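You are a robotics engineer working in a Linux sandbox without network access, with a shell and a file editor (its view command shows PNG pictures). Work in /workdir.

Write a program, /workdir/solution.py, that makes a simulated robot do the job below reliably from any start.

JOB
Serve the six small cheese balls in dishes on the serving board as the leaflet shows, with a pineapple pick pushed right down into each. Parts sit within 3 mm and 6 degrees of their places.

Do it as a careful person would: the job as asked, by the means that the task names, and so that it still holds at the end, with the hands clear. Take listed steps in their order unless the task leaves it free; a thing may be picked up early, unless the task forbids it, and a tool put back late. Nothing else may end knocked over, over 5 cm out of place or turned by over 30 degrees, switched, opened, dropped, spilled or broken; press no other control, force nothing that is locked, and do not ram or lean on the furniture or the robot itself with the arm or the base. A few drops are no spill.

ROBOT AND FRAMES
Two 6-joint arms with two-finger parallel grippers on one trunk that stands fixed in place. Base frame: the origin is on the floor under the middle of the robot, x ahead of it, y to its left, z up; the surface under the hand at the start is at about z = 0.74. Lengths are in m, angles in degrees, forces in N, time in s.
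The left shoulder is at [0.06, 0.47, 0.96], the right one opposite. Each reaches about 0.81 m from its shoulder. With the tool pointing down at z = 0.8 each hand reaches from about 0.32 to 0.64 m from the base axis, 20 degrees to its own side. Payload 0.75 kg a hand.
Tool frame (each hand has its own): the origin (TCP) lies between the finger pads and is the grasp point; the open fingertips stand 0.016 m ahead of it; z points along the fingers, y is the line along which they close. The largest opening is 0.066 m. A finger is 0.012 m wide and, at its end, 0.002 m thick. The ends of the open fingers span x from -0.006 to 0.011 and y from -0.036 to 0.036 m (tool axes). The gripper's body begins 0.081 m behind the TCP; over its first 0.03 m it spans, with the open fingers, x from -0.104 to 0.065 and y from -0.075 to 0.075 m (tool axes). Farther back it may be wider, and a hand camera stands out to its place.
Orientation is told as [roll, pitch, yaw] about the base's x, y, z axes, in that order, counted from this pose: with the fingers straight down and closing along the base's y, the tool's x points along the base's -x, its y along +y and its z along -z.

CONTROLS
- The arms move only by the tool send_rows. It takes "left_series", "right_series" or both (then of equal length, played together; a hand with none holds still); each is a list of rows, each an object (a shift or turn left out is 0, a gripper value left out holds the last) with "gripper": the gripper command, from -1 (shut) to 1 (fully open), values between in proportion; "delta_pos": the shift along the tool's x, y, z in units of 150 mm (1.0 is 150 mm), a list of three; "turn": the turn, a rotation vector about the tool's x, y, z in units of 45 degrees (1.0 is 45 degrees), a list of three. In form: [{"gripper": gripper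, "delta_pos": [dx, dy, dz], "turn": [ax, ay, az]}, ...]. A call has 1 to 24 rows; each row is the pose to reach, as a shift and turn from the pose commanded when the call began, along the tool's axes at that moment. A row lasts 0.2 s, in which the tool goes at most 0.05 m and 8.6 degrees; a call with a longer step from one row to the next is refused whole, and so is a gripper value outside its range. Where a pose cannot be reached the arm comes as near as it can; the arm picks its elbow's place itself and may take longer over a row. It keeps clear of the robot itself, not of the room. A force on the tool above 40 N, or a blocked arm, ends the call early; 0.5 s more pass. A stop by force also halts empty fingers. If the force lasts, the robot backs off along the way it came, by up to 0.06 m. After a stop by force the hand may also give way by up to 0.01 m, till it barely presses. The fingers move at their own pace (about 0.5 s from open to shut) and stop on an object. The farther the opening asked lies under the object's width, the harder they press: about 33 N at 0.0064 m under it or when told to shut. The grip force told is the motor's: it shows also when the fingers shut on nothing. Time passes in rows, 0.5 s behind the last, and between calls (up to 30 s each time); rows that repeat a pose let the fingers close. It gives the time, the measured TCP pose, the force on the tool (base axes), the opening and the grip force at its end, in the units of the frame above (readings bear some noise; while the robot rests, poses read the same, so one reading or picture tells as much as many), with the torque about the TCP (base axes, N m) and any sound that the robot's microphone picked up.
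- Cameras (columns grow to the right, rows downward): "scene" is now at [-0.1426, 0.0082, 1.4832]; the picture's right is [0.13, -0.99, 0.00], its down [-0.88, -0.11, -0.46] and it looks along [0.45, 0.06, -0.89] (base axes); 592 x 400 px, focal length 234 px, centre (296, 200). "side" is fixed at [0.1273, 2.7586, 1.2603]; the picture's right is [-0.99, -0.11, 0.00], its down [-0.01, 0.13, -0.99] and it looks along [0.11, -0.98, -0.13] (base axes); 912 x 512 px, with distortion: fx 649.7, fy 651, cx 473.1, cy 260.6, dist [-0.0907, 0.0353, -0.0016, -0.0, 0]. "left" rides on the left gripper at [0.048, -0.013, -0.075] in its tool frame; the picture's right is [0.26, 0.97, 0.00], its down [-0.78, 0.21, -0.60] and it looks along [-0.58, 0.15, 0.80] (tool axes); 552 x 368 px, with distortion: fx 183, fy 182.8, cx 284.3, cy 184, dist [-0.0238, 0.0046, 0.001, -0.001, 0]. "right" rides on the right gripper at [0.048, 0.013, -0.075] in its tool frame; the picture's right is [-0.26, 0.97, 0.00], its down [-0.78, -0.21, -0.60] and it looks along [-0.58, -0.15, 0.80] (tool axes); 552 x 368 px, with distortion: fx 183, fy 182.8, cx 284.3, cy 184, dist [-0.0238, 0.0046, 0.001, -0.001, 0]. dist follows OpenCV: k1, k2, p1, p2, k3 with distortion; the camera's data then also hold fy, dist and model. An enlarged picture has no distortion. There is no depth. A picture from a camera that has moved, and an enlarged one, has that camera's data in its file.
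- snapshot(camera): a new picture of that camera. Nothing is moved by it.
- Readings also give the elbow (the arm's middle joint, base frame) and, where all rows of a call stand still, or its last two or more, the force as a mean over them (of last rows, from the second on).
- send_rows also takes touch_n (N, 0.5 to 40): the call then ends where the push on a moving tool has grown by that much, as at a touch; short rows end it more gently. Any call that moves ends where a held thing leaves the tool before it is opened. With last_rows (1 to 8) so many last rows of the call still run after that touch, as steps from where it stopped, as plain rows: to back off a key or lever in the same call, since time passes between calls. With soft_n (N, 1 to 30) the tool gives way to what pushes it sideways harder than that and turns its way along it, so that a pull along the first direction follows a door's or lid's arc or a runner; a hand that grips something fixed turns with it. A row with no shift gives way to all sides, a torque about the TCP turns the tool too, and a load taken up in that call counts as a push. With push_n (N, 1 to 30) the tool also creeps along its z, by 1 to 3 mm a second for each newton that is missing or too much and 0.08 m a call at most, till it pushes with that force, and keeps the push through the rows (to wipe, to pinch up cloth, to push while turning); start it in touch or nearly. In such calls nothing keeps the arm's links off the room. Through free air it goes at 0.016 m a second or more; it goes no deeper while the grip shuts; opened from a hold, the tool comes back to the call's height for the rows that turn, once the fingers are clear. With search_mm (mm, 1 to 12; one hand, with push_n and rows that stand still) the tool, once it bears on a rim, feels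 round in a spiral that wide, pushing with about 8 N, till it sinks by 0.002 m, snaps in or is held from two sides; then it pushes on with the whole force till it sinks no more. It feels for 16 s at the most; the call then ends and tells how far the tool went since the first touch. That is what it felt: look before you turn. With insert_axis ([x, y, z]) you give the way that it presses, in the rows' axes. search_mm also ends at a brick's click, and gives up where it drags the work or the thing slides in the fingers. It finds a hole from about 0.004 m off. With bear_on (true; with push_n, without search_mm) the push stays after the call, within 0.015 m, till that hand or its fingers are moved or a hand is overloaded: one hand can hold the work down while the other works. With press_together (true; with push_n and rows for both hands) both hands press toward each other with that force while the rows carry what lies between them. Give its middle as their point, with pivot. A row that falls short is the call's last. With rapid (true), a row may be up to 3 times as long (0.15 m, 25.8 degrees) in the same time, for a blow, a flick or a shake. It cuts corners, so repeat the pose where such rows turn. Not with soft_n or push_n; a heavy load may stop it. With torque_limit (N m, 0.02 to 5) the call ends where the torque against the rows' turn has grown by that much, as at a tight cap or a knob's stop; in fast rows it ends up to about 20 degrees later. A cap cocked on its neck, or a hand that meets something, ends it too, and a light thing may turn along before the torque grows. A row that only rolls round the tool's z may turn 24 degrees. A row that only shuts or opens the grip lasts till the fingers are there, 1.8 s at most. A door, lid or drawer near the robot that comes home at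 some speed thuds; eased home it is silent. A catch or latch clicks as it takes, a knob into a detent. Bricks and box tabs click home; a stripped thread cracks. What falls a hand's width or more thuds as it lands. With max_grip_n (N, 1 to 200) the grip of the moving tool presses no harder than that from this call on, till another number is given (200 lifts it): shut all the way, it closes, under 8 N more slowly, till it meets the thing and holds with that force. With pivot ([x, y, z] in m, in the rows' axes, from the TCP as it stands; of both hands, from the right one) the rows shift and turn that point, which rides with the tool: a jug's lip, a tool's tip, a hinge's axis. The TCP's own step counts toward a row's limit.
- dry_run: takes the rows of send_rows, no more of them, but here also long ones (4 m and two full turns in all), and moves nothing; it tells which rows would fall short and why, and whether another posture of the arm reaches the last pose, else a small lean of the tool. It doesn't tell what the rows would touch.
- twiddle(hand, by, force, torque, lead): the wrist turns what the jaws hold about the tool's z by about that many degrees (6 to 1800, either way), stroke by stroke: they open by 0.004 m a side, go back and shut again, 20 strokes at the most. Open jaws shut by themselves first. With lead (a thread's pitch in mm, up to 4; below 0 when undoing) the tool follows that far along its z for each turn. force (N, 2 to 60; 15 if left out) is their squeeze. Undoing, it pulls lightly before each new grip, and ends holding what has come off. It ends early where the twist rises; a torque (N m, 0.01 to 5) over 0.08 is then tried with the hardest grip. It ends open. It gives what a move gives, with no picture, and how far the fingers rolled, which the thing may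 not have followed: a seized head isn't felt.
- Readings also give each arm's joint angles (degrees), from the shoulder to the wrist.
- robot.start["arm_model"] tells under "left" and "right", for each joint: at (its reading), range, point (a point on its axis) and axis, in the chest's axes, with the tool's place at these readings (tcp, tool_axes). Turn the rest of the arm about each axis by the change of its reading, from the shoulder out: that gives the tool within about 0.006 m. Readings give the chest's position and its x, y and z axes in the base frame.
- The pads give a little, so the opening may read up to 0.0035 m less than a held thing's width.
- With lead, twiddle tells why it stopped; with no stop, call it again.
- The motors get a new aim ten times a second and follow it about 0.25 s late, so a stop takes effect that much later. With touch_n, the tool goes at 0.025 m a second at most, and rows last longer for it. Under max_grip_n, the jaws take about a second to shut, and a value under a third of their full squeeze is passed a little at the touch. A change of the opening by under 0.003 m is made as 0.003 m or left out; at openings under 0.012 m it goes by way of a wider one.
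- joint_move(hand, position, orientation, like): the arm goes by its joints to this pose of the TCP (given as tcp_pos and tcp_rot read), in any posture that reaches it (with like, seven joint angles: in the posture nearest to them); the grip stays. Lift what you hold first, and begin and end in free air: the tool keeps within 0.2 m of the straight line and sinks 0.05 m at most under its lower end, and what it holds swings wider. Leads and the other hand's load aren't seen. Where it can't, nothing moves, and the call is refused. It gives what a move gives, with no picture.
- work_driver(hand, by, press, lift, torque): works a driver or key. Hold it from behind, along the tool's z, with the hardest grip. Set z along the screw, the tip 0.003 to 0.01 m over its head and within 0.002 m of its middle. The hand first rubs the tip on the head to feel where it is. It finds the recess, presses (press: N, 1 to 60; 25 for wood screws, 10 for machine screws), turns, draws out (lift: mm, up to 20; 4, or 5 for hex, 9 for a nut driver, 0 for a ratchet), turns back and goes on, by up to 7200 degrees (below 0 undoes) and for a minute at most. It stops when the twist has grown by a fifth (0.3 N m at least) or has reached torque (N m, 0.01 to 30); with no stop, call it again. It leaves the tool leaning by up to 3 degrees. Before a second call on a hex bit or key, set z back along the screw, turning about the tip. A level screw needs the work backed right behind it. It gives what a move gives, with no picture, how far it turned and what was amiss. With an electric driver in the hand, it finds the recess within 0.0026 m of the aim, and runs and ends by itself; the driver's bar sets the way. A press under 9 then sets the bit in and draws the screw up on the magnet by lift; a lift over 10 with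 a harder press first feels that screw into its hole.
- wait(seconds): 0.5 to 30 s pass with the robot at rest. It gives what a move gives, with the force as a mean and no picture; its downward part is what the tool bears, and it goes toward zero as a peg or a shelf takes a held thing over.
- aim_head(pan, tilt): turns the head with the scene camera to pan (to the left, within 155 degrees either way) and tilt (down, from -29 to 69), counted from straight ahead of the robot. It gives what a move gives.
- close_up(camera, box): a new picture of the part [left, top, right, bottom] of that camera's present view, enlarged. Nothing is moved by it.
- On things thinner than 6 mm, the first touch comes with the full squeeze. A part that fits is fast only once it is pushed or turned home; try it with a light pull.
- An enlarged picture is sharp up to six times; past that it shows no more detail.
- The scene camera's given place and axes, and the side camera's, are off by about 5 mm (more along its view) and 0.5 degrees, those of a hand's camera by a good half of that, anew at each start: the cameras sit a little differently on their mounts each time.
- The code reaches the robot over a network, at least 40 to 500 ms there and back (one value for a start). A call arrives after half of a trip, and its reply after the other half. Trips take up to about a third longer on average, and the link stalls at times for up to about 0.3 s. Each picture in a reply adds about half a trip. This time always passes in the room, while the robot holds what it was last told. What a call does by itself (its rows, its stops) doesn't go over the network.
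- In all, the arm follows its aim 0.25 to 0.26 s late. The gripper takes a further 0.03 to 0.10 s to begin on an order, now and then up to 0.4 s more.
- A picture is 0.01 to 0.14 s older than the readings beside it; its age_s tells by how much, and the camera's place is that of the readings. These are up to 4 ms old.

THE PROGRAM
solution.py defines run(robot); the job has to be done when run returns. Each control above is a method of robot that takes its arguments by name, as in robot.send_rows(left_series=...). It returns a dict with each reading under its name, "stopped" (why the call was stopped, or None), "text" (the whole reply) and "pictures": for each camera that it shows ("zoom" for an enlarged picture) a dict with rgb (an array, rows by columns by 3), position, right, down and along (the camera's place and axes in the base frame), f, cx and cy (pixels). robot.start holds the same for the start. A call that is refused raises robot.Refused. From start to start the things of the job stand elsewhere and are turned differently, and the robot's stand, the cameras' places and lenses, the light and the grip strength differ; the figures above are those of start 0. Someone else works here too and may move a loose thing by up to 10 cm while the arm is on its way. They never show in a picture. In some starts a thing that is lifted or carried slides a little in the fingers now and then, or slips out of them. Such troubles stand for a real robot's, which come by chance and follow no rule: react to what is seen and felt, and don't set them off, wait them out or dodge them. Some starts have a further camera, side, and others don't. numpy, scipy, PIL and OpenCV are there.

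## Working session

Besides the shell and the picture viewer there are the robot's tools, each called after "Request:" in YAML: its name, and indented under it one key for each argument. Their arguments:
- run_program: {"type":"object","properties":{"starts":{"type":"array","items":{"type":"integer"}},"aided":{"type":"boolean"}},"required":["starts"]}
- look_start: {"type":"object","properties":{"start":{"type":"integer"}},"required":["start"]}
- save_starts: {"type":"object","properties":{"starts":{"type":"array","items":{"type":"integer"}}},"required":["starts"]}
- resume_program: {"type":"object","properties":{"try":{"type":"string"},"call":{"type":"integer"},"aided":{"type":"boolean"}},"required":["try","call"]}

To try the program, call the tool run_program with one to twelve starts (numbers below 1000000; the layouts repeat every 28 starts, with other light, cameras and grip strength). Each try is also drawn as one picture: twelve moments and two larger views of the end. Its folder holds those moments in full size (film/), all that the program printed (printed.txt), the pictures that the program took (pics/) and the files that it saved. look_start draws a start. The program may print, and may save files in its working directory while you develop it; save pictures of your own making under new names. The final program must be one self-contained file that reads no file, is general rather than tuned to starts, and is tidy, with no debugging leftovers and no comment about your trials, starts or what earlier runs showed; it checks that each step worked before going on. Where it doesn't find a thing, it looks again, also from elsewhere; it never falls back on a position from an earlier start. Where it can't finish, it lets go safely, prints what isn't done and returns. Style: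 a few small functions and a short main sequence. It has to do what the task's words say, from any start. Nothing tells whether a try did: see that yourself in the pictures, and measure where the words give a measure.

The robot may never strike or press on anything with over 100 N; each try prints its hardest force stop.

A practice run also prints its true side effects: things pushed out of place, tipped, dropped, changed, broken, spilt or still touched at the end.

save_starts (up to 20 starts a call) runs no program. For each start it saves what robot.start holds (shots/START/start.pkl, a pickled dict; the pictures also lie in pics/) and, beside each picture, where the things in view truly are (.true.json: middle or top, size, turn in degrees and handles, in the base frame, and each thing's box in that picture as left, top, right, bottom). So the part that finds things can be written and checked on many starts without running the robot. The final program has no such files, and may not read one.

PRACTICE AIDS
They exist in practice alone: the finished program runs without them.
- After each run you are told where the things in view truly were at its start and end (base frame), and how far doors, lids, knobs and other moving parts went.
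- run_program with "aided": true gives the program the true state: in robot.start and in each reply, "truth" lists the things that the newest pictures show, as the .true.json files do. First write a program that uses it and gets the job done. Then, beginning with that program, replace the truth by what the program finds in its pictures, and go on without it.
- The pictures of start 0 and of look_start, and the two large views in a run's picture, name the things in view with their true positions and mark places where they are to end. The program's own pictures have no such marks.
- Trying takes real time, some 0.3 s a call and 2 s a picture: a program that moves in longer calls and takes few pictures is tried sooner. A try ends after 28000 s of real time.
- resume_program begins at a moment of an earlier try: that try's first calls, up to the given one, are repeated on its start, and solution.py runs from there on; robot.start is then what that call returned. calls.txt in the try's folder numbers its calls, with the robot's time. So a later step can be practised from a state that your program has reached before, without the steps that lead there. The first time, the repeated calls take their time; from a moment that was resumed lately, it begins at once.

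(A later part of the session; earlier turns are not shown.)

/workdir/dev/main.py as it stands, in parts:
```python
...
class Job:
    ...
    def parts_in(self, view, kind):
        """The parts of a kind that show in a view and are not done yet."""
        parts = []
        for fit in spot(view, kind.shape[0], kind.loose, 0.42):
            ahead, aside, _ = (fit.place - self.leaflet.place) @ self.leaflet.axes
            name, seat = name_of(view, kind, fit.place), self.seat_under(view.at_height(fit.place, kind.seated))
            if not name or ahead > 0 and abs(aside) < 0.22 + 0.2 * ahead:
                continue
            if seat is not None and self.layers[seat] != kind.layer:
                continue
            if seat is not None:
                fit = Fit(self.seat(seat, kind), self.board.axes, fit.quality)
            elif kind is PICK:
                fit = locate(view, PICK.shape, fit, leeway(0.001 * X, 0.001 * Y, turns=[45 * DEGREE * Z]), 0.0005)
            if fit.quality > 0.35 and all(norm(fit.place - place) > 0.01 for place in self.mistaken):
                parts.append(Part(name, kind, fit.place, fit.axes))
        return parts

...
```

```bash
cd /workdir; cat dev/harness.py; cat dev/t5.py; cat dev/vt.py dev/runs.py dev/layouts.py dev/mont.py; ls runs | tail -30
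```

```text
"""dev only: logs calls, fits and truth comparisons"""
import sys,pickle,time,os,traceback
import numpy as np, cv2
np.set_printoptions(suppress=True,precision=1,linewidth=170)
import main as M
class Rec:
    def __init__(s,robot): s._r=robot; s.start=robot.start; s.Refused=robot.Refused; s.log=[]; s.truth=robot.start.get('truth'); s.t=0
    def __getattr__(s,n):
        def f(**k):
            r=getattr(s._r,n)(**k); s.log.append((n,k,{a:b for a,b in r.items() if a!='pictures'}))
            if 'pictures' in r and r['pictures'] and 'truth' in r: s.truth=r['truth']
            s.t=r.get('time',s.t)
            if r.get('stopped'): print('   STOPPED',len(s.log),r['text'][:400].replace('\n',' | '))
            else:
                for line in r.get('text','').split('\n'):
                    if any(w in line.lower() for w in ('short','sound','heard','thud','slid','slip')): print('   TEXT',len(s.log),line[:200])
            return r
        return f
def overlay(view,items):
    im=np.clip(view.rgb*(0.65+0.35*view.clear[...,None]),0,255).astype(np.uint8)
    for shape,fit in items:
        P=view.trace(shape,fit.place,fit.axes,200 if len(shape)>3 else 50)[0]
        for u in view.pixels(P):
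            if abs(u).max()<1e4: cv2.circle(im,(int(u[0]*16),int(u[1]*16)),12,(0,255,255),-1,cv2.LINE_AA,4)
    return im
def label(shape):
    if len(shape)>3: return 'board'
    for n in ('RIM','COAT','CHERRY','LEAFLET','RECESS','HOLE'):
        if np.array_equal(shape[0].cloud,getattr(M,n).cloud): return n.lower()+('+' if len(shape)>1 else '')
    return 'fingers'
TRUE={'rim':('dish',0.009),'coat':('ball',-0.002),'cherry':('pineapple',-0.0075),'board':('board',0.009)}
def run(robot,patch=None):
    sys.stdout=open('out.txt','w',buffering=1); os.makedirs('fits',exist_ok=True)
    r=Rec(robot); t0=time.time(); quiet=[0]; saved=[]
    locate=M.locate; views={}
    def loc(view,shape,guess,spread,grain=0.001):
        f=locate(view,shape,guess,spread,grain)
        if quiet[0]: return f
        n=len(r.log); name=label(shape); err=''
        key=TRUE.get(name.rstrip('+'))
        if r.truth and key:
            T=[(np.array(t['centre'])+key[1]*M.Z-(0.03*np.array([np.cos(np.radians(t['yaw'])),np.sin(np.radians(t['yaw'])),0]) if name=='board' else 0),t) for t in r.truth if key[0] in t['name']]
            if T: p,t=min(T,key=lambda a:M.norm(a[0]-f.place)); err='| true %s err %s tilt %s yaw %s'%(p*1000,(f.place-p)*1000,t['tilt'],t['yaw'])
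        print('   %d %s q%.2f d%s turn%s %s'%(n,name,f.quality,(f.place-guess.place)*1000,np.degrees(M.turn_of(f.axes@guess.axes.T)),err))
        views.setdefault(n,[]).append((shape,f)); cv2.imwrite('fits/%04d.jpg'%n,overlay(view,views[n])[...,::-1])
        saved.append((n,name,view.eye,view.axes,guess.place,guess.axes,spread,grain,tuple(f)))
        return f
    M.locate=loc
    def hush(owner,name):
        g=getattr(owner,name)
        def f(*a,**k):
            quiet[0]+=1
            try: return g(*a,**k)
            finally: quiet[0]-=1
        setattr(owner,name,f)
    hush(M,'find_board'); hush(M.Job,'parts_in')
    def after(owner,name,show):
        g=getattr(owner,name)
        def f(*a,**k):
            o=g(*a,**k); print('[%d %.0fs %.0fs] %s'%(len(r.log),r.t,time.time()-t0,name),show(o,*a)); return o
        setattr(owner,name,f)
    after(M.Job,'find_board',lambda o,j:(j.board.place*1000,round(np.degrees(M.heading(j.board.axes)),1),round(float(j.board.quality),2)))
    after(M.Job,'survey',lambda o,j,*a:' '.join('%s(%d,%d,%d,%d)'%(p.name[:5],*p.place*1000,np.degrees(M.heading(p.axes))) for p in j.parts))
    after(M.Job,'choose',lambda o,j,*a:'%s %s %s lean %d seat %d goal %d'%(o[0].side,o[1].name,o[1].place*1000,round(np.degrees(o[2])),o[3],o[4]))
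    after(M.Job,'check',lambda o,j,*a:'misfit %.2f %s'%(o,j.layers))
    after(M.Arm,'learn',lambda o,a,*b:(a.side,o,np.degrees(a.errors[:9]),a.errors[9:]*1000))
    grip=M.Arm.grip
    def g(a,w,**k):
        grip(a,w,**k); print('   %d grip %.1f -> %.1f at %s q %s'%(len(r.log),w*1000,a.width*1000,a.place*1000,np.degrees(a.q).round()))
    M.Arm.grip=g
    go=M.Arm.go
    def g2(a,place,axes,within=0.003,*b,**k):
        n=len(r.log)
        try: return go(a,place,axes,within,*b,**k)
        finally:
            if within<0.002 or len(r.log)-n>3: print('   %d go x%d miss %s'%(len(r.log),len(r.log)-n,(a.place-place)*1000))
    M.Arm.go=g2
    if patch: patch(M,r)
    try: M.run(r)
    except Exception: traceback.print_exc(file=sys.stdout)
    finally:
        print('END calls',len(r.log),'sim',r.t,'real',round(time.time()-t0))
        pickle.dump(r.log,open('log.pkl','wb')); pickle.dump(saved,open('fits.pkl','wb'))
from runs import *
from main import *
import harness
from layouts import layout
# kinematics self test
rng=np.random.default_rng(0)
class R: start=pickle.load(open('/workdir/shots/0/start.pkl','rb'))
job=Job(R); a=job.arms[0]; a.errors=rng.normal(size=12)*ERROR_SIZES; a.note(R.start)
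P=a.path(np.array([.4,.3,.8]),attitude(.3,.3),4); print([a.pose(q,a.errors)[0]*1000 for q in P], a.place*1000, np.degrees(turn_of(a.pose(P[-1],a.errors)[1].T@attitude(.3,.3))))
for s in (35,110,37):
    z=sorted(glob.glob(f'/workdir/runs/013_start{s}/pics/*zoom.png')); t=time.time()
    b=find_board(View(pic(z[2])),[]); print(b.place*1000,np.degrees(heading(b.axes)),b.quality,time.time()-t)
    job.board=b; job.leaflet=locate(View(pic(z[0])), [LEAFLET], Fit(np.array([0.67, 0.02, TABLE]), LEVEL),leeway(0.15 * X, 0.1 * Y, turns=[12 * DEGREE * Z]), 0.008); print(job.leaflet.place*100,job.leaflet.quality)
    for kind,fs in ((DISH,(1,4,5)),(BALL,(3,5,6)),(PICK,(3,5,6))):
        t=time.time(); print([(p.name[:5],*(p.place[:2]*100).round().tolist(),round(np.degrees(heading(p.axes)))) for f in fs for p in job.parts_in(View(pic(z[f])),kind)],round(time.time()-t,1))
import sys,glob,json,pickle,time
sys.path.insert(0,'/workdir/dev')
import numpy as np, cv2
np.set_printoptions(suppress=True,precision=2,linewidth=170)
def pic(path):
    c=json.load(open(path[:-4]+'.json')); c['rgb']=cv2.imread(path)[:,:,::-1].copy(); return c
def draw(view,items,scale=2):
    im=cv2.resize(np.clip(view.rgb*(0.6+0.4*view.clear[...,None]),0,255).astype(np.uint8),None,fx=scale,fy=scale,interpolation=cv2.INTER_CUBIC)
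    for shape,fit in items:
        P=view.trace(shape,fit.place,fit.axes,160 if len(shape)>3 else 60)[0]
        for u in (view.pixels(P)+.5)*scale-.5:
            if abs(u).max()<1e4: cv2.circle(im,(int(u[0]*16),int(u[1]*16)),14,(0,255,255),-1,cv2.LINE_AA,4)
    return im
def sheet(ims,cols,out='/workdir/pics/m.png'):
    h=max(i.shape[0] for i in ims); w=max(i.shape[1] for i in ims); rows=(len(ims)+cols-1)//cols
    M=np.zeros((rows*h,cols*w,3),np.uint8)
    for k,i in enumerate(ims): M[k//cols*h:k//cols*h+i.shape[0],k%cols*w:k%cols*w+i.shape[1]]=i
    cv2.imwrite(out,M[...,::-1])
from vt import *
from lib import rot
def pictures(run):
    """(file, camera, last readings, truth) for each zoom picture of an old run"""
    log=pickle.load(open(f'/workdir/runs/{run}/log.pkl','rb')); log=[(l[0],l[-2],l[-1]) for l in log]
    fs=sorted(f for f in glob.glob(f'/workdir/runs/{run}/pics/*.png') if '/000_' not in f and 'zoom' in f)
    out=[];last=None
    for n,k,r in log:
        if 'left_tcp_pos' in r: last=r
        if n=='close_up': out.append((fs[len(out)],k['camera'],last,r.get('truth')))
    return out
import json,glob,pickle,os,numpy as np
def layout(s):
    T={}
    for f in glob.glob(f'/workdir/shots/{s}/pics/*.true.json'):
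        for t in json.load(open(f))['things']:
            T[(t['name'],tuple(t['centre']))]=t
    return list(T.values())
if __name__=='__main__':
  names=set()
  for s in range(28):
    L=layout(s); names|={(t['name'],tuple(t['size'])) for t in L}
    g=lambda n:[t for t in L if n in t['name']]
    b=g('serving board')[0]; a=np.radians(b['yaw']); c=np.array(b['centre'][:2])-0.03*np.array([np.cos(a),np.sin(a)])
    print(s,'B',c.round(2),b['yaw'],'D',' '.join('%d,%d'%(t['centre'][0]*100,t['centre'][1]*100) for t in sorted(g('dish'),key=lambda t:t['centre'])),'| balls',len(g('cheese ball')),np.mean([t['centre'][:2] for t in g('cheese ball')],0).round(2),'| picks',len(g('pineapple pick')),np.mean([t['centre'][:2] for t in g('pineapple pick')],0).round(2), [(t['name'][:8],t['centre'][:2],t['yaw']) for t in g('leaflet')])
  print(names)
import sys,cv2,numpy as np
# mont.py out cols scale files...
out=sys.argv[1]; cols=int(sys.argv[2]); sc=float(sys.argv[3]); fs=sys.argv[4:]
ims=[cv2.imread(f) for f in fs]
ims=[cv2.resize(i,None,fx=sc,fy=sc,interpolation=cv2.INTER_CUBIC if sc>1 else cv2.INTER_AREA) for i in ims]
h=max(i.shape[0] for i in ims); w=max(i.shape[1] for i in ims)
rows=(len(ims)+cols-1)//cols
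M=np.zeros((rows*h,cols*w,3),np.uint8)
for k,i in enumerate(ims):
    i=i.copy(); cv2.putText(i,'/'.join(fs[k].split('/')[-3:]).replace('pics/','')[-30:],(3,12),0,0.4,(0,255,255),1)
    M[(k//cols)*h:(k//cols)*h+i.shape[0],(k%cols)*w:(k%cols)*w+i.shape[1]]=i
cv2.imwrite(out,M)
002_start1
004_start0
005_start0
006_start0
006_start2
006_start5
007_start0
008_start0
009_start0
009_start2
010_start2
011_start2
012_start2
013_start110
013_start35
013_start37
013_start48
013_start69
013_start89
```

```bash
cd /workdir; cat -n dev/main.py | sed -n 800,1000p; python3 dev/layouts.py | cut -c1-220
```

```text
   800	        arm.go(tips, hand, within=0.0008, tries=4, pace=0.012, free=not seated)
   801	        arm.grip(0.001, max_grip_n=kind.squeeze)
   802	        if abs(arm.width - kind.width + 0.0005) > 0.003:
   803	            raise Trouble(f"the fingers missed the {part.name}")
   804	        self.parts = [other for other in self.parts if other is not part]
   805	        upright = turn(heading(arm.axes @ DOWN) * Z)
   806	        arm.load = part._replace(place=arm.axes.T @ (seen.place - arm.place) * [1, 0, 1], axes=arm.axes.T @ upright)
   807	        arm.lean, arm.source = lean, (arm.place, arm.axes)
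   808	        arm.rise(arm.place[2] + kind.foot + 0.01)
   809	
   810	    def put(self, arm, seat):
   811	        kind = arm.load.kind
   812	        goal = self.seat(seat, kind)
   813	        hand = self.hover(arm, kind, goal, self.board.axes, arm.lean, kind.travel - kind.seated + 0.005)
   814	        self.measure_board(arm)
   815	        for again in (True, True, False):
   816	            goal = self.seat(seat, kind)
   817	            arm.go(goal + 0.04 * Z - hand @ arm.load.place, hand, within=0.002)
   818	            view = arm.look(np.r_[goal + sphere(0.036, 40) - 0.015 * kind.layer * Z, arm.place + sphere(0.033, 40)])
   819	            held = self.measure_load(arm, view)
   820	            spin = uprighting(held.axes)
   821	            if kind is PICK:
   822	                spin[2] = (heading(self.board.axes) - heading(held.axes) + np.pi / 4) % (np.pi / 2) - np.pi / 4
   823	            if not again or norm(spin) < DEGREE * (2 if kind is PICK else 5):
   824	                break
   825	            hand = turn(spin) @ arm.axes
   826	        stack = self.measure_stack(view.without(self.held_bodies(arm)), seat, kind.layer)
   827	        entry = stack[-1].place + (kind.seated - [BOARD_TOP, DISH.seated, BALL.seated][kind.layer]) * Z
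   828	        middle = np.r_[np.mean([fit.place[:2] for fit in stack[:2]], axis=0), entry[2]]
   829	        hand, offset = arm.axes, held.place - arm.place
   830	        tips = middle + kind.drop * Z - offset
   831	        tips[2] = max(tips[2], entry[2] + kind.floor - kind.seated + 0.005 * abs(np.sin(arm.lean)))
   832	        start = (entry if kind is PICK else middle) + (kind.entry - kind.foot) * Z + kind.foot * held.axes[:, 2] - offset
   833	        arm.go(start, hand, within=0.0008, pace=0.012)
   834	        if kind is PICK:
   835	            arm.step(start - 0.01 * Z, hand, pace=0.006, free=False)
   836	        arm.go(tips, hand, within=0.0007 + 0.001 * (kind is PICK), tries=3, pace=0.006, free=False)
   837	        arm.grip(min(kind.opening, kind.width + 0.007))
   838	        self.parts.append(arm.load._replace(place=goal, axes=self.board.axes))
   839	        arm.load = None
   840	        arm.rise(arm.place[2] + 0.045)
   841	
   842	    def check(self, arm, seat, kind):
   843	        """Measures the part on a seat, and counts it as done if it sits well."""
   844	        goal = self.seat(seat, kind)
   845	        if kind is DISH:
   846	            self.measure_board(arm)
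   847	        stack = self.measure_stack(arm.look(np.r_[goal + sphere(0.03, 40), self.seat(seat, DISH) + sphere(0.036, 40)]),
   848	                                   seat, kind.layer + 1)
   849	        part, below = stack[-1], stack[-2]
   850	        high = part.place[2] - below.place[2] - kind.seated + [BOARD_TOP, DISH.seated, BALL.seated][kind.layer]
   851	        aside = max(norm((part.place - fit.place)[:2]) for fit in stack[:-1])
   852	        twist = abs((heading(part.axes) - heading(self.board.axes) + np.pi / 4) % (np.pi / 2) - np.pi / 4)
   853	        tried = self.corrections[seat, kind.layer] = self.corrections.get((seat, kind.layer), -1) + 1
   854	        misfit = max(aside / 0.003, high / 0.003, norm(uprighting(part.axes)) / (6 * DEGREE), twist / (6 * DEGREE))
   855	        if misfit < min(0.65 + 0.1 * tried, 1):
   856	            self.layers[seat] += 1
   857	            self.parts = [other for other in self.parts if self.seat_under(other.place) != seat]
   858	        return misfit
   859	
   860	    def recover(self):
   861	        """Gets the hands clear after a trouble; they keep only what they still hold."""
   862	        self.troubles, self.parts = self.troubles + 1, None
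   863	        for arm in self.arms:
   864	            if arm.load and abs(arm.width - arm.load.kind.width) > 0.004:
   865	                arm.load = None
   866	            if not arm.load and not arm.parked:
   867	                arm.grip(arm.width + 0.007)
   868	        self.park()
   869	
   870	    def serve(self, name, kind, seats):
   871	        """Carries out one step of the leaflet."""
   872	        self.troubles, self.mistaken = 0, []
   873	        if self.parts is not None and not any(part.name == name for part in self.parts):
   874	            self.parts = None
   875	        for _ in range(4 * len(seats) + 10):
   876	            waiting = [seat for seat in seats if self.layers[seat] == kind.layer]
   877	            if not waiting:
   878	                return
   879	            try:
   880	                if self.parts is None:
   881	                    self.survey(name, kind, len(waiting))
   882	                arm, part, lean, seat, goal = self.choose(name, kind, waiting)
   883	                if not arm.load:
   884	                    self.take(arm, part, lean)
   885	                self.put(arm, seat)
   886	                if seat == goal:
   887	                    self.check(arm, seat, kind)
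   888	            except Trouble as trouble:
   889	                print(f"{name}: {trouble}")
   890	                self.recover()
   891	        raise Stuck(f"not every {name} could be set on its seat")
   892	
   893	
   894	def run(robot):
   895	    job = Job(robot)
   896	    try:
   897	        job.prepare()
   898	        for name, kind, seats in STEPS:
   899	            job.serve(name, kind, seats)
   900	        print("All six cheese balls are served.")
   901	    except Stuck as why:
   902	        print("Not done:", why)
   903	    job.park()
0 B [0.34 0.06] -96.0 D 26,33 31,24 40,24 44,36 54,13 65,32 | balls 6 [ 0.34 -0.31] | picks 3 [ 0.49 -0.27] []
1 B [0.43 0.05] -90.0 D 28,8 29,33 41,22 44,30 56,27 57,11 | balls 6 [ 0.35 -0.27] | picks 3 [ 0.56 -0.21] []
2 B [0.42 0.07] 0.0 D 28,37 28,21 40,29 40,44 50,42 59,21 | balls 6 [ 0.36 -0.27] | picks 3 [ 0.55 -0.16] []
3 B [0.4  0.07] 24.0 D 30,31 35,39 43,26 46,35 47,45 65,25 | balls 6 [ 0.33 -0.27] | picks 3 [ 0.56 -0.25] []
4 B [0.41 0.06] -88.0 D 30,33 32,23 37,48 44,22 52,32 67,36 | balls 6 [ 0.36 -0.28] | picks 3 [ 0.56 -0.19] []
5 B [0.45 0.07] -170.0 D 27,39 32,29 40,24 49,48 54,28 54,36 | balls 6 [ 0.36 -0.22] | picks 3 [ 0.53 -0.18] []
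6 B [0.45 0.01] 152.0 D 29,41 30,32 38,23 45,40 49,25 57,36 | balls 6 [ 0.37 -0.23] | picks 3 [ 0.53 -0.24] []
7 B [0.38 0.  ] -90.0 D 22,18 27,28 31,18 44,36 44,25 52,13 | balls 6 [ 0.29 -0.35] | picks 3 [ 0.49 -0.28] []
8 B [0.48 0.07] -34.0 D 41,28 42,41 51,30 52,41 62,32 74,29 | balls 6 [ 0.45 -0.28] | picks 3 [ 0.64 -0.2 ] []
9 B [0.38 0.06] -101.0 D 26,46 30,30 36,40 41,25 49,38 72,29 | balls 6 [ 0.33 -0.3 ] | picks 3 [ 0.6  -0.21] []
10 B [0.4  0.01] 17.0 D 27,37 28,26 40,37 44,22 56,22 57,44 | balls 6 [ 0.33 -0.25] | picks 3 [ 0.51 -0.21] []
11 B [0.38 0.05] -93.0 D 31,26 35,45 44,47 46,24 48,36 60,29 | balls 6 [ 0.33 -0.31] | picks 3 [ 0.48 -0.25] []
12 B [0.4  0.04] 6.0 D 26,40 37,36 38,49 38,21 48,25 51,34 | balls 6 [ 0.35 -0.22] | picks 3 [ 0.59 -0.22] []
13 B [0.5  0.05] -26.0 D 40,27 50,32 55,42 58,23 60,32 71,32 | balls 6 [ 0.45 -0.27] | picks 3 [ 0.64 -0.23] []
14 B [0.34 0.01] -9.0 D 27,32 28,24 38,36 39,17 51,22 51,34 | balls 6 [ 0.3  -0.24] | picks 3 [ 0.46 -0.2 ] []
15 B [0.38 0.04] -9.0 D 29,28 35,40 43,25 46,39 59,33 64,21 | balls 6 [ 0.32 -0.31] | picks 3 [ 0.52 -0.21] []
16 B [0.38 0.03] 22.0 D 25,45 29,26 39,51 39,38 45,21 56,24 | balls 6 [ 0.31 -0.32] | picks 3 [ 0.53 -0.2 ] []
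17 B [0.43 0.07] -126.0 D 29,35 31,27 41,43 41,32 50,43 51,30 | balls 6 [ 0.35 -0.32] | picks 3 [ 0.55 -0.21] []
18 B [0.39 0.05] 32.0 D 24,35 34,27 37,42 43,30 58,38 62,27 | balls 6 [ 0.33 -0.24] | picks 3 [ 0.54 -0.18] []
19 B [0.33 0.03] 6.0 D 22,18 26,31 35,34 41,19 49,39 49,21 | balls 6 [ 0.35 -0.34] | picks 3 [ 0.5  -0.22] []
20 B [0.51 0.03] 133.0 D 36,43 37,33 50,29 57,39 59,30 77,36 | balls 6 [ 0.4  -0.28] | picks 3 [ 0.59 -0.26] []
21 B [0.41 0.02] -15.0 D 27,34 29,20 38,43 43,23 56,21 62,35 | balls 6 [ 0.37 -0.26] | picks 3 [ 0.56 -0.2 ] []
22 B [0.42 0.08] -169.0 D 24,44 26,25 31,35 34,23 41,35 43,50 | balls 6 [ 0.31 -0.23] | picks 3 [ 0.46 -0.21] []
23 B [0.43 0.03] 175.0 D 29,18 31,45 36,31 44,19 55,21 60,39 | balls 6 [ 0.32 -0.28] | picks 3 [ 0.52 -0.26] []
24 B [0.45 0.06] -148.0 D 26,42 36,24 39,39 46,28 52,38 55,24 | balls 6 [ 0.36 -0.24] | picks 3 [ 0.54 -0.22] []
25 B [0.35 0.04] -97.0 D 21,23 27,37 31,23 39,39 49,23 50,33 | balls 6 [ 0.34 -0.33] | picks 3 [ 0.59 -0.2 ] []
26 B [0.38 0.02] -179.0 D 21,18 23,40 32,23 34,39 46,20 49,38 | balls 6 [ 0.31 -0.33] | picks 3 [ 0.49 -0.15] []
27 B [0.39 0.02] 2.0 D 29,34 34,18 46,35 46,19 54,27 56,39 | balls 6 [ 0.33 -0.21] | picks 3 [ 0.49 -0.16] []
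{('chive cheese ball', (0.037, 0.037, 0.032)), ('pecan cheese ball', (0.037, 0.037, 0.032)), ('tasting dish', (0.055, 0.055, 0.018)), ('pineapple pick', (0.018, 0.018, 0.061)), ('serving board', (0.31, 0.16, 0.018)), ('p
```

```bash
cd /workdir; sed -i 's/for fit in spot(view, kind.shape\[0\], kind.loose, 0.42):/for fit in spot(view, kind.shape[0], kind.loose, 0.58 if kind is BALL else 0.42):/' dev/main.py; cd dev; python3 t5.py | tail -15; cd ..; cp dev/main.py dev/main_v0.py
```

```text
[394.9  -3.  758. ] -90.15252738002383 0.9216545 1.467383861541748
[63.2  1.5 74. ] 0.8952153
[('dish', 47.0, 36.0, 0), ('dish', 47.0, 26.0, 0), ('dish', 29.0, 29.0, 0), ('dish', 24.0, 18.0, 0), ('dish', 55.0, 13.0, 0)] 1.2
[('papri', 27.0, -34.0, 0), ('pecan', 30.0, -28.0, 0), ('papri', 24.0, -40.0, 0), ('chive', 36.0, -31.0, 0), ('chive', 33.0, -37.0, 0), ('pecan', 31.0, -43.0, 0)] 1.2
[('pick', 48.0, -37.0, -17), ('pick', 47.0, -41.0, -18), ('pick', 50.0, -33.0, -17), ('pick', 51.0, -28.0, -14), ('pick', 46.0, -46.0, -17), ('pick', 52.0, -24.0, -15), ('pick', 50.0, -33.0, -15), ('pick', 48.0, -37.0, -15), ('pick', 51.0, -28.0, -16), ('pick', 52.0, -24.0, -14), ('pick', 47.0, -41.0, -15)] 2.1
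[365.2  18.3 758. ] -179.37803271197362 0.79665494 1.4576282501220703
[55.7  1.  74. ] 0.79680055
[('dish', 32.0, 23.0, 0), ('dish', 23.0, 40.0, 0), ('dish', 33.0, 39.0, 0), ('dish', 48.0, 38.0, 0), ('dish', 45.0, 20.0, 0), ('dish', 21.0, 18.0, 0), ('dish', 48.0, 38.0, 0)] 1.1
[('papri', 27.0, -35.0, 0), ('pecan', 24.0, -29.0, 0), ('chive', 33.0, -32.0, 0), ('chive', 30.0, -26.0, 0), ('papri', 29.0, -41.0, 0), ('pecan', 36.0, -38.0, 0)] 1.3
[('pick', 48.0, -16.0, -4), ('pick', 47.0, -20.0, -6), ('pick', 47.0, -34.0, -7), ('pick', 47.0, -25.0, -6), ('pick', 47.0, -29.0, -8), ('pick', 48.0, -16.0, -4), ('pick', 48.0, -11.0, -3), ('pick', 47.0, -20.0, -7), ('pick', 48.0, -16.0, -5), ('pick', 47.0, -25.0, -7), ('pick', 47.0, -34.0, -6), ('pick', 47.0, -29.0, -8)] 2.1
[370.6  62.7 758. ] -100.75255920353017 0.85179436 1.3968827724456787
[65.7  2.8 74. ] 0.77605224
[('dish', 25.0, 46.0, 0), ('dish', 40.0, 26.0, 0), ('dish', 30.0, 31.0, 0), ('dish', 49.0, 39.0, 0), ('dish', 36.0, 40.0, 0), ('dish', 71.0, 30.0, 0), ('dish', 49.0, 39.0, 0)] 1.1
[('papri', 29.0, -31.0, 0), ('pecan', 26.0, -25.0, 0), ('papri', 32.0, -37.0, 0), ('chive', 36.0, -28.0, 0), ('chive', 33.0, -21.0, 0), ('pecan', 38.0, -34.0, 0)] 1.3
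[('pick', 59.0, -16.0, -5), ('pick', 58.0, -38.0, -6), ('pick', 59.0, -33.0, -8), ('pick', 59.0, -29.0, -4), ('pick', 59.0, -20.0, -5), ('pick', 59.0, -16.0, -6), ('pick', 59.0, -25.0, -7)] 1.8
```

Request:
run_program:
  starts: [2]
  aided: true

```text
start 2: the program ran to its end; ended at 5617 s after 2456 calls; force stops 0; side effects: bites chive0 is still touched; bites pick5 is still touched; picture: runs/014_start2/film.png
truly, at the start (base frame, m): serving board middle [0.45, 0.07, 0.749], turned 0.0 degrees; tasting dish middle [0.286, 0.372, 0.749], turned -61.0 degrees; pecan cheese ball middle [0.327, -0.2, 0.762], turned -91.0 degrees; tasting dish middle [0.288, 0.215, 0.749], turned 163.0 degrees; chive cheese ball middle [0.399, -0.202, 0.762], turned -91.0 degrees; tasting dish middle [0.406, 0.443, 0.749], turned 170.0 degrees; paprika cheese ball middle [0.326, -0.268, 0.762], turned -91.0 degrees; tasting dish middle [0.404, 0.294, 0.749], turned -5.0 degrees; paprika cheese ball middle [0.324, -0.336, 0.762], turned -91.0 degrees; tasting dish middle [0.507, 0.427, 0.749], turned -107.0 degrees; pecan cheese ball middle [0.396, -0.338, 0.762], turned -91.0 degrees; tasting dish middle [0.591, 0.21, 0.749], turned -29.0 degrees; chive cheese ball middle [0.398, -0.27, 0.762], turned -91.0 degrees; pineapple pick middle [0.558, -0.113, 0.775], turned -101.0 degrees; pineapple pick middle [0.549, -0.158, 0.775], turned -101.0 degrees; pineapple pick middle [0.54, -0.202, 0.775], turned -101.0 degrees
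truly, at the end (base frame, m): serving board middle [0.45, 0.07, 0.749], turned 0.0 degrees; tasting dish middle [0.5, 0.106, 0.76], turned -17.0 degrees; pecan cheese ball middle [0.424, 0.099, 0.777], turned -162.0 degrees; tasting dish middle [0.499, 0.031, 0.76], turned -145.0 degrees; chive cheese ball middle [0.296, 0.476, 1.015], turned 48.0 degrees; tasting dish middle [0.422, 0.106, 0.76], turned 80.0 degrees; paprika cheese ball middle [0.499, 0.028, 0.775], turned -25.0 degrees; tasting dish middle [0.421, 0.031, 0.76], turned 18.0 degrees; paprika cheese ball middle [0.344, 0.103, 0.775], turned 6.0 degrees; tasting dish middle [0.344, 0.03, 0.76], turned -128.0 degrees; pecan cheese ball middle [0.345, 0.031, 0.775], turned -131.0 degrees; tasting dish middle [0.344, 0.106, 0.76], turned -92.0 degrees; chive cheese ball middle [0.501, 0.104, 0.775], turned 28.0 degrees; pineapple pick middle [0.561, -0.112, 0.775], turned -102.0 degrees; pineapple pick middle [0.551, -0.156, 0.775], turned -102.0 degrees; pineapple pick middle [0.433, 0.07, 0.778], turned -73.0 degrees
```

```bash
cd /workdir; wc runs/014_start2/out.txt; head -150 runs/014_start2/out.txt | cut -c1-200
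```

```text
  749 12534 66590 runs/014_start2/out.txt
   4 leaflet q0.82 d[  7.4 -76.4   0. ] turn[0.  0.  1.2] 
[5 5s 7s] find_board (array([418.7,  74.4, 758. ]), np.float64(-0.3), 0.86)
   9 board q0.78 d[ 1.4 -1.1 -7. ] turn[-0.4  2.   1. ] | true [420.  70. 758.] err [ 0.1  3.3 -7. ] tilt 0 yaw 0.0
   10 fingers q0.96 d[ 3.2  0.3 -4. ] turn[0. 0. 0.] 
[10 16s 17s] learn ('left', array([0.1]), array([-0.1, -0.1, -0. ,  1.6, -0.9,  0.4, -0.1, -0. ,  0. ]), array([-8.2,  0.7, -0.1]))
   12 board q0.86 d[-1.2 -4.   2.2] turn[-1.2  0.3 -0.5] | true [420.  70. 758.] err [-2.5  0.4  2.2] tilt 0 yaw 0.0
[12 22s 21s] learn ('left', array([0.3, 0.3]), array([-0.7,  0.1,  0.2,  2.7, -1.8, -1. ,  0.4,  0.5, -0. ]), array([-7.8,  3.8,  1.7]))
   16 board q0.78 d[-0.7  1.5 -1. ] turn[-0.6  0.6 -0.2] | true [420.  70. 758.] err [-2.   5.9 -1. ] tilt 0 yaw 0.0
[16 32s 29s] learn ('left', array([0.9, 1. , 1.5]), array([-0.9, -0. ,  0.3,  3.2, -1.6, -1.4,  0.3,  0.3, -0. ]), array([-6.8,  3. ,  1.6]))
   18 board q0.82 d[ 1.  -0.1  0.1] turn[-0.2  0.1 -0.1] | true [420.  70. 758.] err [-0.3  4.3  0.1] tilt 0 yaw 0.0
[18 37s 33s] learn ('left', array([1. , 1.3, 1.4, 0.7]), array([-0.9, -0.1,  0.5,  3.2, -1.8, -1.4,  0.3,  0.3, -0. ]), array([-7.1,  2.2,  2.3]))
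   20 board q0.83 d[-0.5 -0.4 -0.6] turn[ 0.2  0.1 -0.1] | true [420.  70. 758.] err [-1.8  4.  -0.6] tilt 0 yaw 0.0
[20 41s 37s] learn ('left', array([1.1, 1.2, 1.6, 0.9, 0.7]), array([-1. , -0.2,  0.6,  3.2, -1.8, -1.5,  0.3,  0.3, -0. ]), array([-6.1,  2.7,  1.8]))
   24 board q0.82 d[-0.2  2.2  0.2] turn[-0.5  0.  -0.3] | true [420.  70. 758.] err [-1.5  6.6  0.2] tilt 0 yaw 0.0
[24 51s 46s] learn ('left', array([1.2, 1.2, 1.3, 0.8, 1. , 2.7]), array([-0.9, -0.1,  0.5,  3.3, -1.7, -1.5,  0.3,  0.3, -0. ]), array([-7. ,  1.4,  2. ]))
   33 board q0.76 d[-3.6 12.9  1.5] turn[ 2.7  0.1 -0.3] | true [420.  70. 758.] err [-4.8 17.3  1.5] tilt 0 yaw 0.0
   34 fingers q0.95 d[-2.  -0.3 -2.5] turn[0. 0. 0.] 
[34 75s 67s] learn ('right', array([0.1]), array([-0. ,  0.1,  0.1, -1.4,  1.9, -0.3,  0. ,  0.1, -0. ]), array([1.2, 2.8, 0.5]))
   36 board q0.73 d[ 0.3 -1.5 -1. ] turn[-0.1 -0.1 -0.3] | true [420.  70. 758.] err [-0.9  2.9 -1. ] tilt 0 yaw 0.0
[36 80s 73s] learn ('right', array([0.6, 0.6]), array([ 0. ,  0. ,  0.3, -1.6,  1.6, -0.4, -0.1,  0.3, -0. ]), array([0.2, 3.4, 1.2]))
   40 board q0.84 d[-1.7  0.3  0.3] turn[-0.2 -0.4 -0.1] | true [420.  70. 758.] err [-2.9  4.7  0.3] tilt 0 yaw 0.0
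[40 90s 82s] learn ('right', array([0.6, 1. , 1.4]), array([ 0.1,  0.2,  0.2, -1.5,  1.5, -0.3, -0.1,  0.3, -0. ]), array([2.1, 1.7, 2.5]))
   44 board q0.80 d[-0.3  0.   0.6] turn[ 0.  -0.2 -0.2] | true [420.  70. 758.] err [-1.6  4.4  0.6] tilt 0 yaw 0.0
[44 99s 89s] learn ('right', array([0.8, 1.3, 1.4, 0.7]), array([ 0.2,  0.2,  0.2, -1.5,  1.6, -0.3, -0.1,  0.3, -0. ]), array([3. , 1.4, 2.2]))
   48 board q0.80 d[ 0.3 -0.3 -0.8] turn[0.1 0.2 0. ] | true [420.  70. 758.] err [-0.9  4.1 -0.8] tilt 0 yaw 0.0
[48 107s 96s] learn ('right', array([0.7, 0.9, 1.7, 0.9, 0.9]), array([ 0.1,  0.2,  0.2, -1.5,  1.6, -0.3, -0.2,  0.3, -0. ]), array([2. , 2.2, 2.4]))
   52 board q0.82 d[-2.   0.4  0.1] turn[ 0.1 -0.6 -0.2] | true [420.  70. 758.] err [-3.3  4.8  0.1] tilt 0 yaw 0.0
[52 117s 105s] learn ('right', array([0.9, 1.3, 1.3, 0.8, 0.9, 2.5]), array([ 0.2,  0.3,  0.2, -1.5,  1.5, -0.2, -0.2,  0.3, -0. ]), array([3.9, 1.3, 3.3]))
[57 130s 117s] find_board (array([418.7,  74.4, 758. ]), np.float64(-0.3), 0.86)
[58 130s 121s] find_board (array([418.7,  74.4, 758. ]), np.float64(-0.3), 0.86)
[60 130s 125s] survey dish(287,220,758,0) dish(404,299,758,0) dish(286,378,758,0) dish(408,449,758,0) dish(508,432,758,0) dish(591,213,758,0)
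[60 130s 125s] choose left dish [591.9 213.9 758. ] lean 20 seat 1 goal 1
   64 grip 66.0 -> 66.0 at [593.7 213.4 807.7] q [-25. -34.  57.  -3.  49.   2.]
   65 rim q0.99 d[-2.4  0.4  1.7] turn[0. 0. 0.] | true [591. 210. 758.] err [-1.5  4.3  1.7] tilt 0 yaw -29.0
   65 rim q0.99 d[ 0.1 -0.  -0.2] turn[-0.2 -0.3 -0. ] | true [591. 210. 758.] err [-1.5  4.3  1.6] tilt 0 yaw -29.0
   66 go x1 miss [-0.4  0.7 -0.8]
   70 go x4 miss [1.9 0.4 1.2]
   71 grip 1.0 -> 54.2 at [594.2 213.1 753.4] q [-25. -29.  58.  -3.  42.   2.]
   77 board q0.57 d[-0.  -0.9 -0. ] turn[ 0.1 -0.1  0.3] | true [420.  70. 758.] err [-1.3  3.5 -0. ] tilt 0 yaw 0.0
   80 rim q0.91 d[-0.1  0.2 -0.1] turn[-1.2 -0.4 -0. ] | true [342. 108. 809.] err [-2.   3.8  0.9] tilt 1 yaw -75.0
   82 go x2 miss [ 0.1 -0.4  0.1]
   85 go x3 miss [ 0.2 -0.  -0.1]
   86 grip 62.0 -> 62.2 at [343.1 106.7 763.9] q [-47. -49.  98. -23.  25.  43.]
   88 board q0.68 d[ 0.7 -0.9 -0.2] turn[ 0.2 -0.1  0.2] | true [420.  70. 758.] err [-0.6  2.7 -0.2] tilt 0 yaw 0.0
   89 rim q0.99 d[0.  0.6 1.7] turn[-1.  -0.6  0. ] | true [343. 107. 769.] err [-1.7  4.   1.5] tilt 0 yaw -75.0
[89 185s 180s] check misfit 0.57 [0, 1, 0, 0, 0, 0]
[89 185s 180s] choose left dish [508.9 432.4 758. ] lean 20 seat 0 goal 0
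   92 grip 66.0 -> 66.0 at [512.4 431.1 809.6] q [  1. -55.  96. -24.  35.  52.]
   93 rim q0.99 d[-4.9 -1.3  1.1] turn[0. 0. 0.] | true [507. 427. 758.] err [-3.1  4.1  1.1] tilt 0 yaw -107.0
   93 rim q0.99 d[ 0.1 -0.  -0.3] turn[-0.4 -0.4  0. ] | true [507. 427. 758.] err [-2.9  4.   0.8] tilt 0 yaw -107.0
   96 go x3 miss [ 0.1  0.  -0. ]
   98 go x2 miss [-0.4 -0.2 -0.4]
   99 grip 1.0 -> 53.0 at [505.8 429.6 748.8] q [  1. -47.  98. -31.  26.  60.]
   105 board q0.71 d[0.2 0.9 0. ] turn[ 0.  -0.  -0.5] | true [420.  70. 758.] err [-0.4  3.6  0. ] tilt 0 yaw 0.0
   109 go x4 miss [-0.3  0.9 -1.2]
   110 rim q0.88 d[-0.4  0.3 -0.3] turn[-0.7 -0.6  0. ] | true [343.  33. 807.] err [-2.1  4.4  1. ] tilt 0 yaw -129.0
   112 go x2 miss [ 0.2 -0.4  0.6]
   115 go x3 miss [-0.2 -0.8  3. ]
   116 grip 62.0 -> 61.7 at [342.   33.9 763.6] q [-56. -42.  82.  -4.  31.   3.]
   118 board q0.78 d[ 0.3 -0.  -0.1] turn[-0.   0.   0.1] | true [420.  70. 758.] err [-0.1  3.6 -0.1] tilt 0 yaw 0.0
   119 rim q0.99 d[-0.3 -0.5  1.5] turn[-0.8 -0.8  0. ] | true [343.  32. 769.] err [-1.6  3.4  1.4] tilt 0 yaw -129.0
[119 236s 241s] check misfit 0.49 [1, 1, 0, 0, 0, 0]
[119 236s 241s] choose left dish [404.8 299.3 758. ] lean 20 seat 2 goal 2
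   122 grip 66.0 -> 65.8 at [404.5 296.4 808. ] q [-18. -63. 111. -32.  33.  73.]
   123 rim q0.99 d[-3.8 -1.2  1.7] turn[0. 0. 0.] | true [404. 294. 758.] err [-3.   4.1  1.7] tilt 0 yaw -5.0
   123 rim q0.99 d[ 0.1 -0.1 -0.3] turn[-0.7 -0.1  0. ] | true [404. 294. 758.] err [-3.   4.   1.4] tilt 0 yaw -5.0
   129 go x6 miss [ 0.1  0.  -0.3]
   131 go x2 miss [ 0.2 -0.  -0.1]
   132 grip 1.0 -> 54.5 at [401.6 295.8 749.7] q [-18. -54. 112. -43.  24.  85.]
   136 board q0.68 d[-0.2  0.5 -0. ] turn[-0.  0.  0.] | true [420.  70. 758.] err [-0.3  4.1 -0. ] tilt 0 yaw 0.0
   141 go x5 miss [-0.3 -0.1 -0.5]
   142 rim q0.89 d[-0.7  0.7 -0.8] turn[-0.7 -0.8 -0. ] | true [420.  32. 807.] err [-0.9  4.6  1. ] tilt 1 yaw 11.0
   144 go x2 miss [ 0.  -0.1  0.3]
   145 go x1 miss [-0.1 -0.  -0.1]
   146 grip 62.0 -> 62.5 at [421.7  33.9 761.2] q [-49. -34.  67.  -3.  39.   2.]
   148 board q0.79 d[ 0.3 -0.1 -0.1] turn[-0.   0.1  0.1] | true [420.  70. 758.] err [-0.   4.  -0.1] tilt 0 yaw 0.0
   149 rim q0.99 d[-0.  -0.   1.5] turn[-0.8 -0.8  0. ] | true [421.  32. 769.] err [-1.1  4.   1.5] tilt 0 yaw 11.0
[149 285s 297s] check misfit 0.51 [1, 1, 1, 0, 0, 0]
[149 285s 297s] choose left dish [408.4 449.6 758. ] lean 20 seat 3 goal 3
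   153 grip 66.0 -> 66.0 at [410.4 451.7 811.3] q [-12. -67. 116.  29.  35. -84.]
   154 rim q0.99 d[-5.7 -2.1  0.9] turn[0. 0. 0.] | true [406. 443. 758.] err [-3.4  4.5  0.9] tilt 0 yaw 170.0
   154 rim q0.99 d[-0.  -0.   0.1] turn[-0.2 -0.1 -0. ] | true [406. 443. 758.] err [-3.4  4.5  1. ] tilt 0 yaw 170.0
   159 go x5 miss [ 0.5 -0.2 -0.4]
   163 go x4 miss [0.5 0.3 0.2]
   164 grip 1.0 -> 54.5 at [405.7 450.9 751.3] q [-13. -57. 118.  41.  27. -99.]
   170 board q0.74 d[-0.5 -0.7 -0.1] turn[0.  0.  0.1] | true [420.  70. 758.] err [-0.6  3.3 -0.1] tilt 0 yaw 0.0
   172 rim q0.84 d[ 0.5 -0.6 -0.4] turn[-1.  -0.7 -0. ] | true [422. 108. 808.] err [-1.9  3.7  1.2] tilt 1 yaw 78.0
   178 go x6 miss [-0.3  0.3 -0.6]
   179 go x1 miss [ 0.1 -0.1  0.4]
   180 grip 62.0 -> 62.5 at [422.2 108.8 762.8] q [-44. -42.  84.  -3.  31.   2.]
   182 board q0.79 d[ 0.5  0.1 -0.5] turn[ 0.1  0.1 -0. ] | true [420.  70. 758.] err [-0.   3.5 -0.5] tilt 0 yaw 0.0
   183 rim q0.99 d[-0.3 -0.1  1.8] turn[-0.7 -0.8 -0. ] | true [421. 107. 769.] err [-1.3  4.4  1.3] tilt 0 yaw 78.0
[183 344s 359s] check misfit 0.58 [1, 1, 1, 1, 0, 0]
[183 344s 359s] choose left dish [287.4 220.  758. ] lean 20 seat 4 goal 4
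   185 grip 66.0 -> 66.0 at [287.2 218.1 811. ] q [-36. -68. 118. -36.  35.  89.]
   186 rim q0.99 d[-2.7 -0.9  1.9] turn[0. 0. 0.] | true [288. 215. 758.] err [-3.3  4.1  1.9] tilt 0 yaw 163.0
   186 rim q0.99 d[-0.  -0.1 -0.3] turn[-0.6 -0.2  0. ] | true [288. 215. 758.] err [-3.4  4.   1.6] tilt 0 yaw 163.0
   188 go x2 miss [ 0.   0.4 -0.1]
   191 go x3 miss [ 0.5 -0.1  0.2]
   192 grip 1.0 -> 53.5 at [283.5 216.5 750.5] q [-37. -58. 120. -50.  25. 104.]
   196 board q0.57 d[-0.5  0.9  0. ] turn[-0.   0.1 -0.1] | true [420.  70. 758.] err [-0.5  4.3  0. ] tilt 0 yaw 0.0
   200 go x4 miss [-0.8 -0.9  0.2]
   201 rim q0.90 d[-0.5  0.3 -0.9] turn[-0.5 -0.6 -0. ] | true [498.  31. 808.] err [-1.6  4.1  0.7] tilt 1 yaw -145.0
   203 go x2 miss [ 0.4 -0.2 -0.4]
   206 go x3 miss [-0.5  0.3 -0.3]
   207 grip 62.0 -> 61.5 at [498.2  35.8 761.2] q [-43. -24.  47.  -3.  50.   2.]
   209 board q0.67 d[ 0.5 -0.2  0. ] turn[-0.   0.1 -0. ] | true [420.  70. 758.] err [-0.1  4.1  0. ] tilt 0 yaw 0.0
   210 rim q0.99 d[-0.4 -0.1  1.4] turn[-0.7 -0.9  0. ] | true [498.  32. 769.] err [-0.6  3.9  1.3] tilt 0 yaw -145.0
[210 388s 410s] check misfit 0.45 [1, 1, 1, 1, 1, 0]
[210 388s 410s] choose left dish [286.3 378.1 758. ] lean 20 seat 5 goal 5
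   216 grip 66.0 -> 65.5 at [285.7 375.  809.7] q [ -6. -80. 135. -40.  35. 108.]
   217 rim q0.99 d[-4.6 -2.6  1.5] turn[0. 0. 0.] | true [286. 372. 758.] err [-4.3  3.5  1.5] tilt 0 yaw -61.0
   217 rim q0.99 d[ 0.  -0.1 -0.3] turn[-0.5  0.  -0. ] | true [286. 372. 758.] err [-4.3  3.4  1.3] tilt 0 yaw -61.0
   220 go x3 miss [-0.1 -0.5  0.1]
   223 go x3 miss [-0.2 -0.4 -0.2]
   224 grip 1.0 -> 53.7 at [281.9 371.7 750.2] q [ -6. -65. 137. -64.  24. 134.]
   229 board q0.55 d[-0.1 -0.2 -0.1] turn[-0.1  0.1 -0. ] | true [420.  70. 758.] err [-0.2  3.9 -0.1] tilt 0 yaw 0.0
   232 rim q0.90 d[-0.6  0.4 -0.6] turn[-0.5 -0.7 -0. ] | true [500. 107. 808.] err [-1.8  4.3  0.7] tilt 1 yaw -19.0
   239 go x7 miss [ 0.1  0.2 -2. ]
   242 go x3 miss [-0.8  0.5  2.1]
   243 grip 62.0 -> 62.0 at [500.2 109.4 763.3] q [-38. -34.  66.  -4.  39.   3.]
   245 board q0.66 d[ 0.  -0.4 -0.7] turn[-0.   0.1 -0. ] | true [420.  70. 758.] err [-0.1  3.5 -0.7] tilt 0 yaw 0.0
   246 rim q0.99 d[-2.1  1.3  5.7] turn[-7.8 -7.1  0. ] | true [499. 107. 772.] err [-3.1  5.6  1.8] tilt 11 yaw -20.0
[246 448s 479s] check misfit 1.88 [1, 1, 1, 1, 1, 0]
[246 448s 479s] choose left dish [497.9 111.7 769. ] lean 20 seat 5 goal 5
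   248 grip 66.0 -> 66.0 at [502.1 108.3 822.2] q [-38. -40.  65.  -4.  46.   3.]
   249 rim q0.50 d[-1.7  0.8  3.6] turn[0. 0. 0.] | true [499. 107. 772.] err [-2.8  5.5  0.6] tilt 11 yaw -20.0
   249 rim q0.58 d[ 0.8 -0.7  1.7] turn[-0.4 -0.4  0. ] | true [499. 107. 772.] err [-2.1  4.8  2.4] tilt 11 yaw -20.0
   253 go x4 miss [-0.2  0.1  0.8]
   257 go x4 miss [ 0.7 -0.6  1. ]
   258 grip 1.0 -> 53.2 at [500.5 109.2 768.2] q [-38. -35.  68.  -4.  38.   3.]
   261 board q0.60 d[-0.1  0.3 -0.4] turn[-0.1  0.   0.1] | true [420.  70. 758.] err [-0.2  3.7 -0.4] tilt 0 yaw 0.0
   264 rim q0.93 d[-1.4  0.9 -1.4] turn[-8.4 -8.  -0. ] | true [499. 106. 808.] err [-2.9  5.8  0.8] tilt 11 yaw -19.0
   266 rim q0.94 d[-0.  0. -0.] turn[-0.3  0.  -0. ] | true [500. 107. 810.] err [-1.1  4.1  0.2] tilt 1 yaw -20.0
   273 go x7 miss [ 2.  -0.3  1.7]
   275 go x2 miss [ 0.2 -0.   0.6]
   276 grip 62.0 -> 62.2 at [502.4 108.4 764.5] q [-39. -27.  51.  -2.  58.   1.]
   278 board q0.72 d[ 0.5  0.1 -0.8] turn[-0.   0.2 -0.1] | true [420.  70. 758.] err [ 0.3  3.8 -0.8] tilt 0 yaw 0.0
   279 rim q0.99 d[-0.2 -0.5  2.1] turn[-0.3 -0.1 -0. ] | true [499. 107. 769.] err [-0.9  4.2  1.1] tilt 0 yaw -20.0
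[279 493s 533s] check misfit 0.71 [1, 1, 1, 1, 1, 1]
[284 505s 546s] find_board (array([420.2,  73.6, 758. ]), np.float64(-0.2), 0.93)
[286 505s 552s] survey pecan(493,652,760,0) papri(322,-333,760,0) papri(323,-265,760,0) pecan(325,-197,760,0) chive(395,-266,760,0) pecan(394,-334,760,0) chive(397,-198,760,0)
[286 505s 552s] choose left pecan ball [493.3 652.3 760. ] lean 20 seat 0 goal 0
   290 grip 53.0 -> 53.2 at [496.5 653.5 815.9] q [ 20. -54.  92.  11.  36. -33.]
   291 coat q0.29 d[ -9.6 -16.5  -5.7] turn[0. 0. 0.] | true [ 399. -202.  760.] err [ 84.8 837.8  -5.7] tilt 0 yaw -91.0
   291 coat+ q0.20 d[ 1.3  0.2 -0.4] turn[-0.1  0.2 -0. ] | true [ 399. -202.  760.] err [ 86.1 838.1  -6.2] tilt 0 yaw -91.0
pecan ball: the pecan ball is not where it was seen
   292 grip 60.2 -> 60.2 at [496.7 652.9 816. ] q [ 20. -54.  92.  11.  36. -33.]
[296 532s 573s] find_board (array([420. ,  73.5, 758. ]), np.float64(-0.1), 0.94)
[298 532s 579s] survey papri(322,-333,760,0) papri(323,-265,760,0) pecan(325,-197,760,0) chive(395,-266,760,0) pecan(394,-334,760,0) chive(397,-198,760,0)
```

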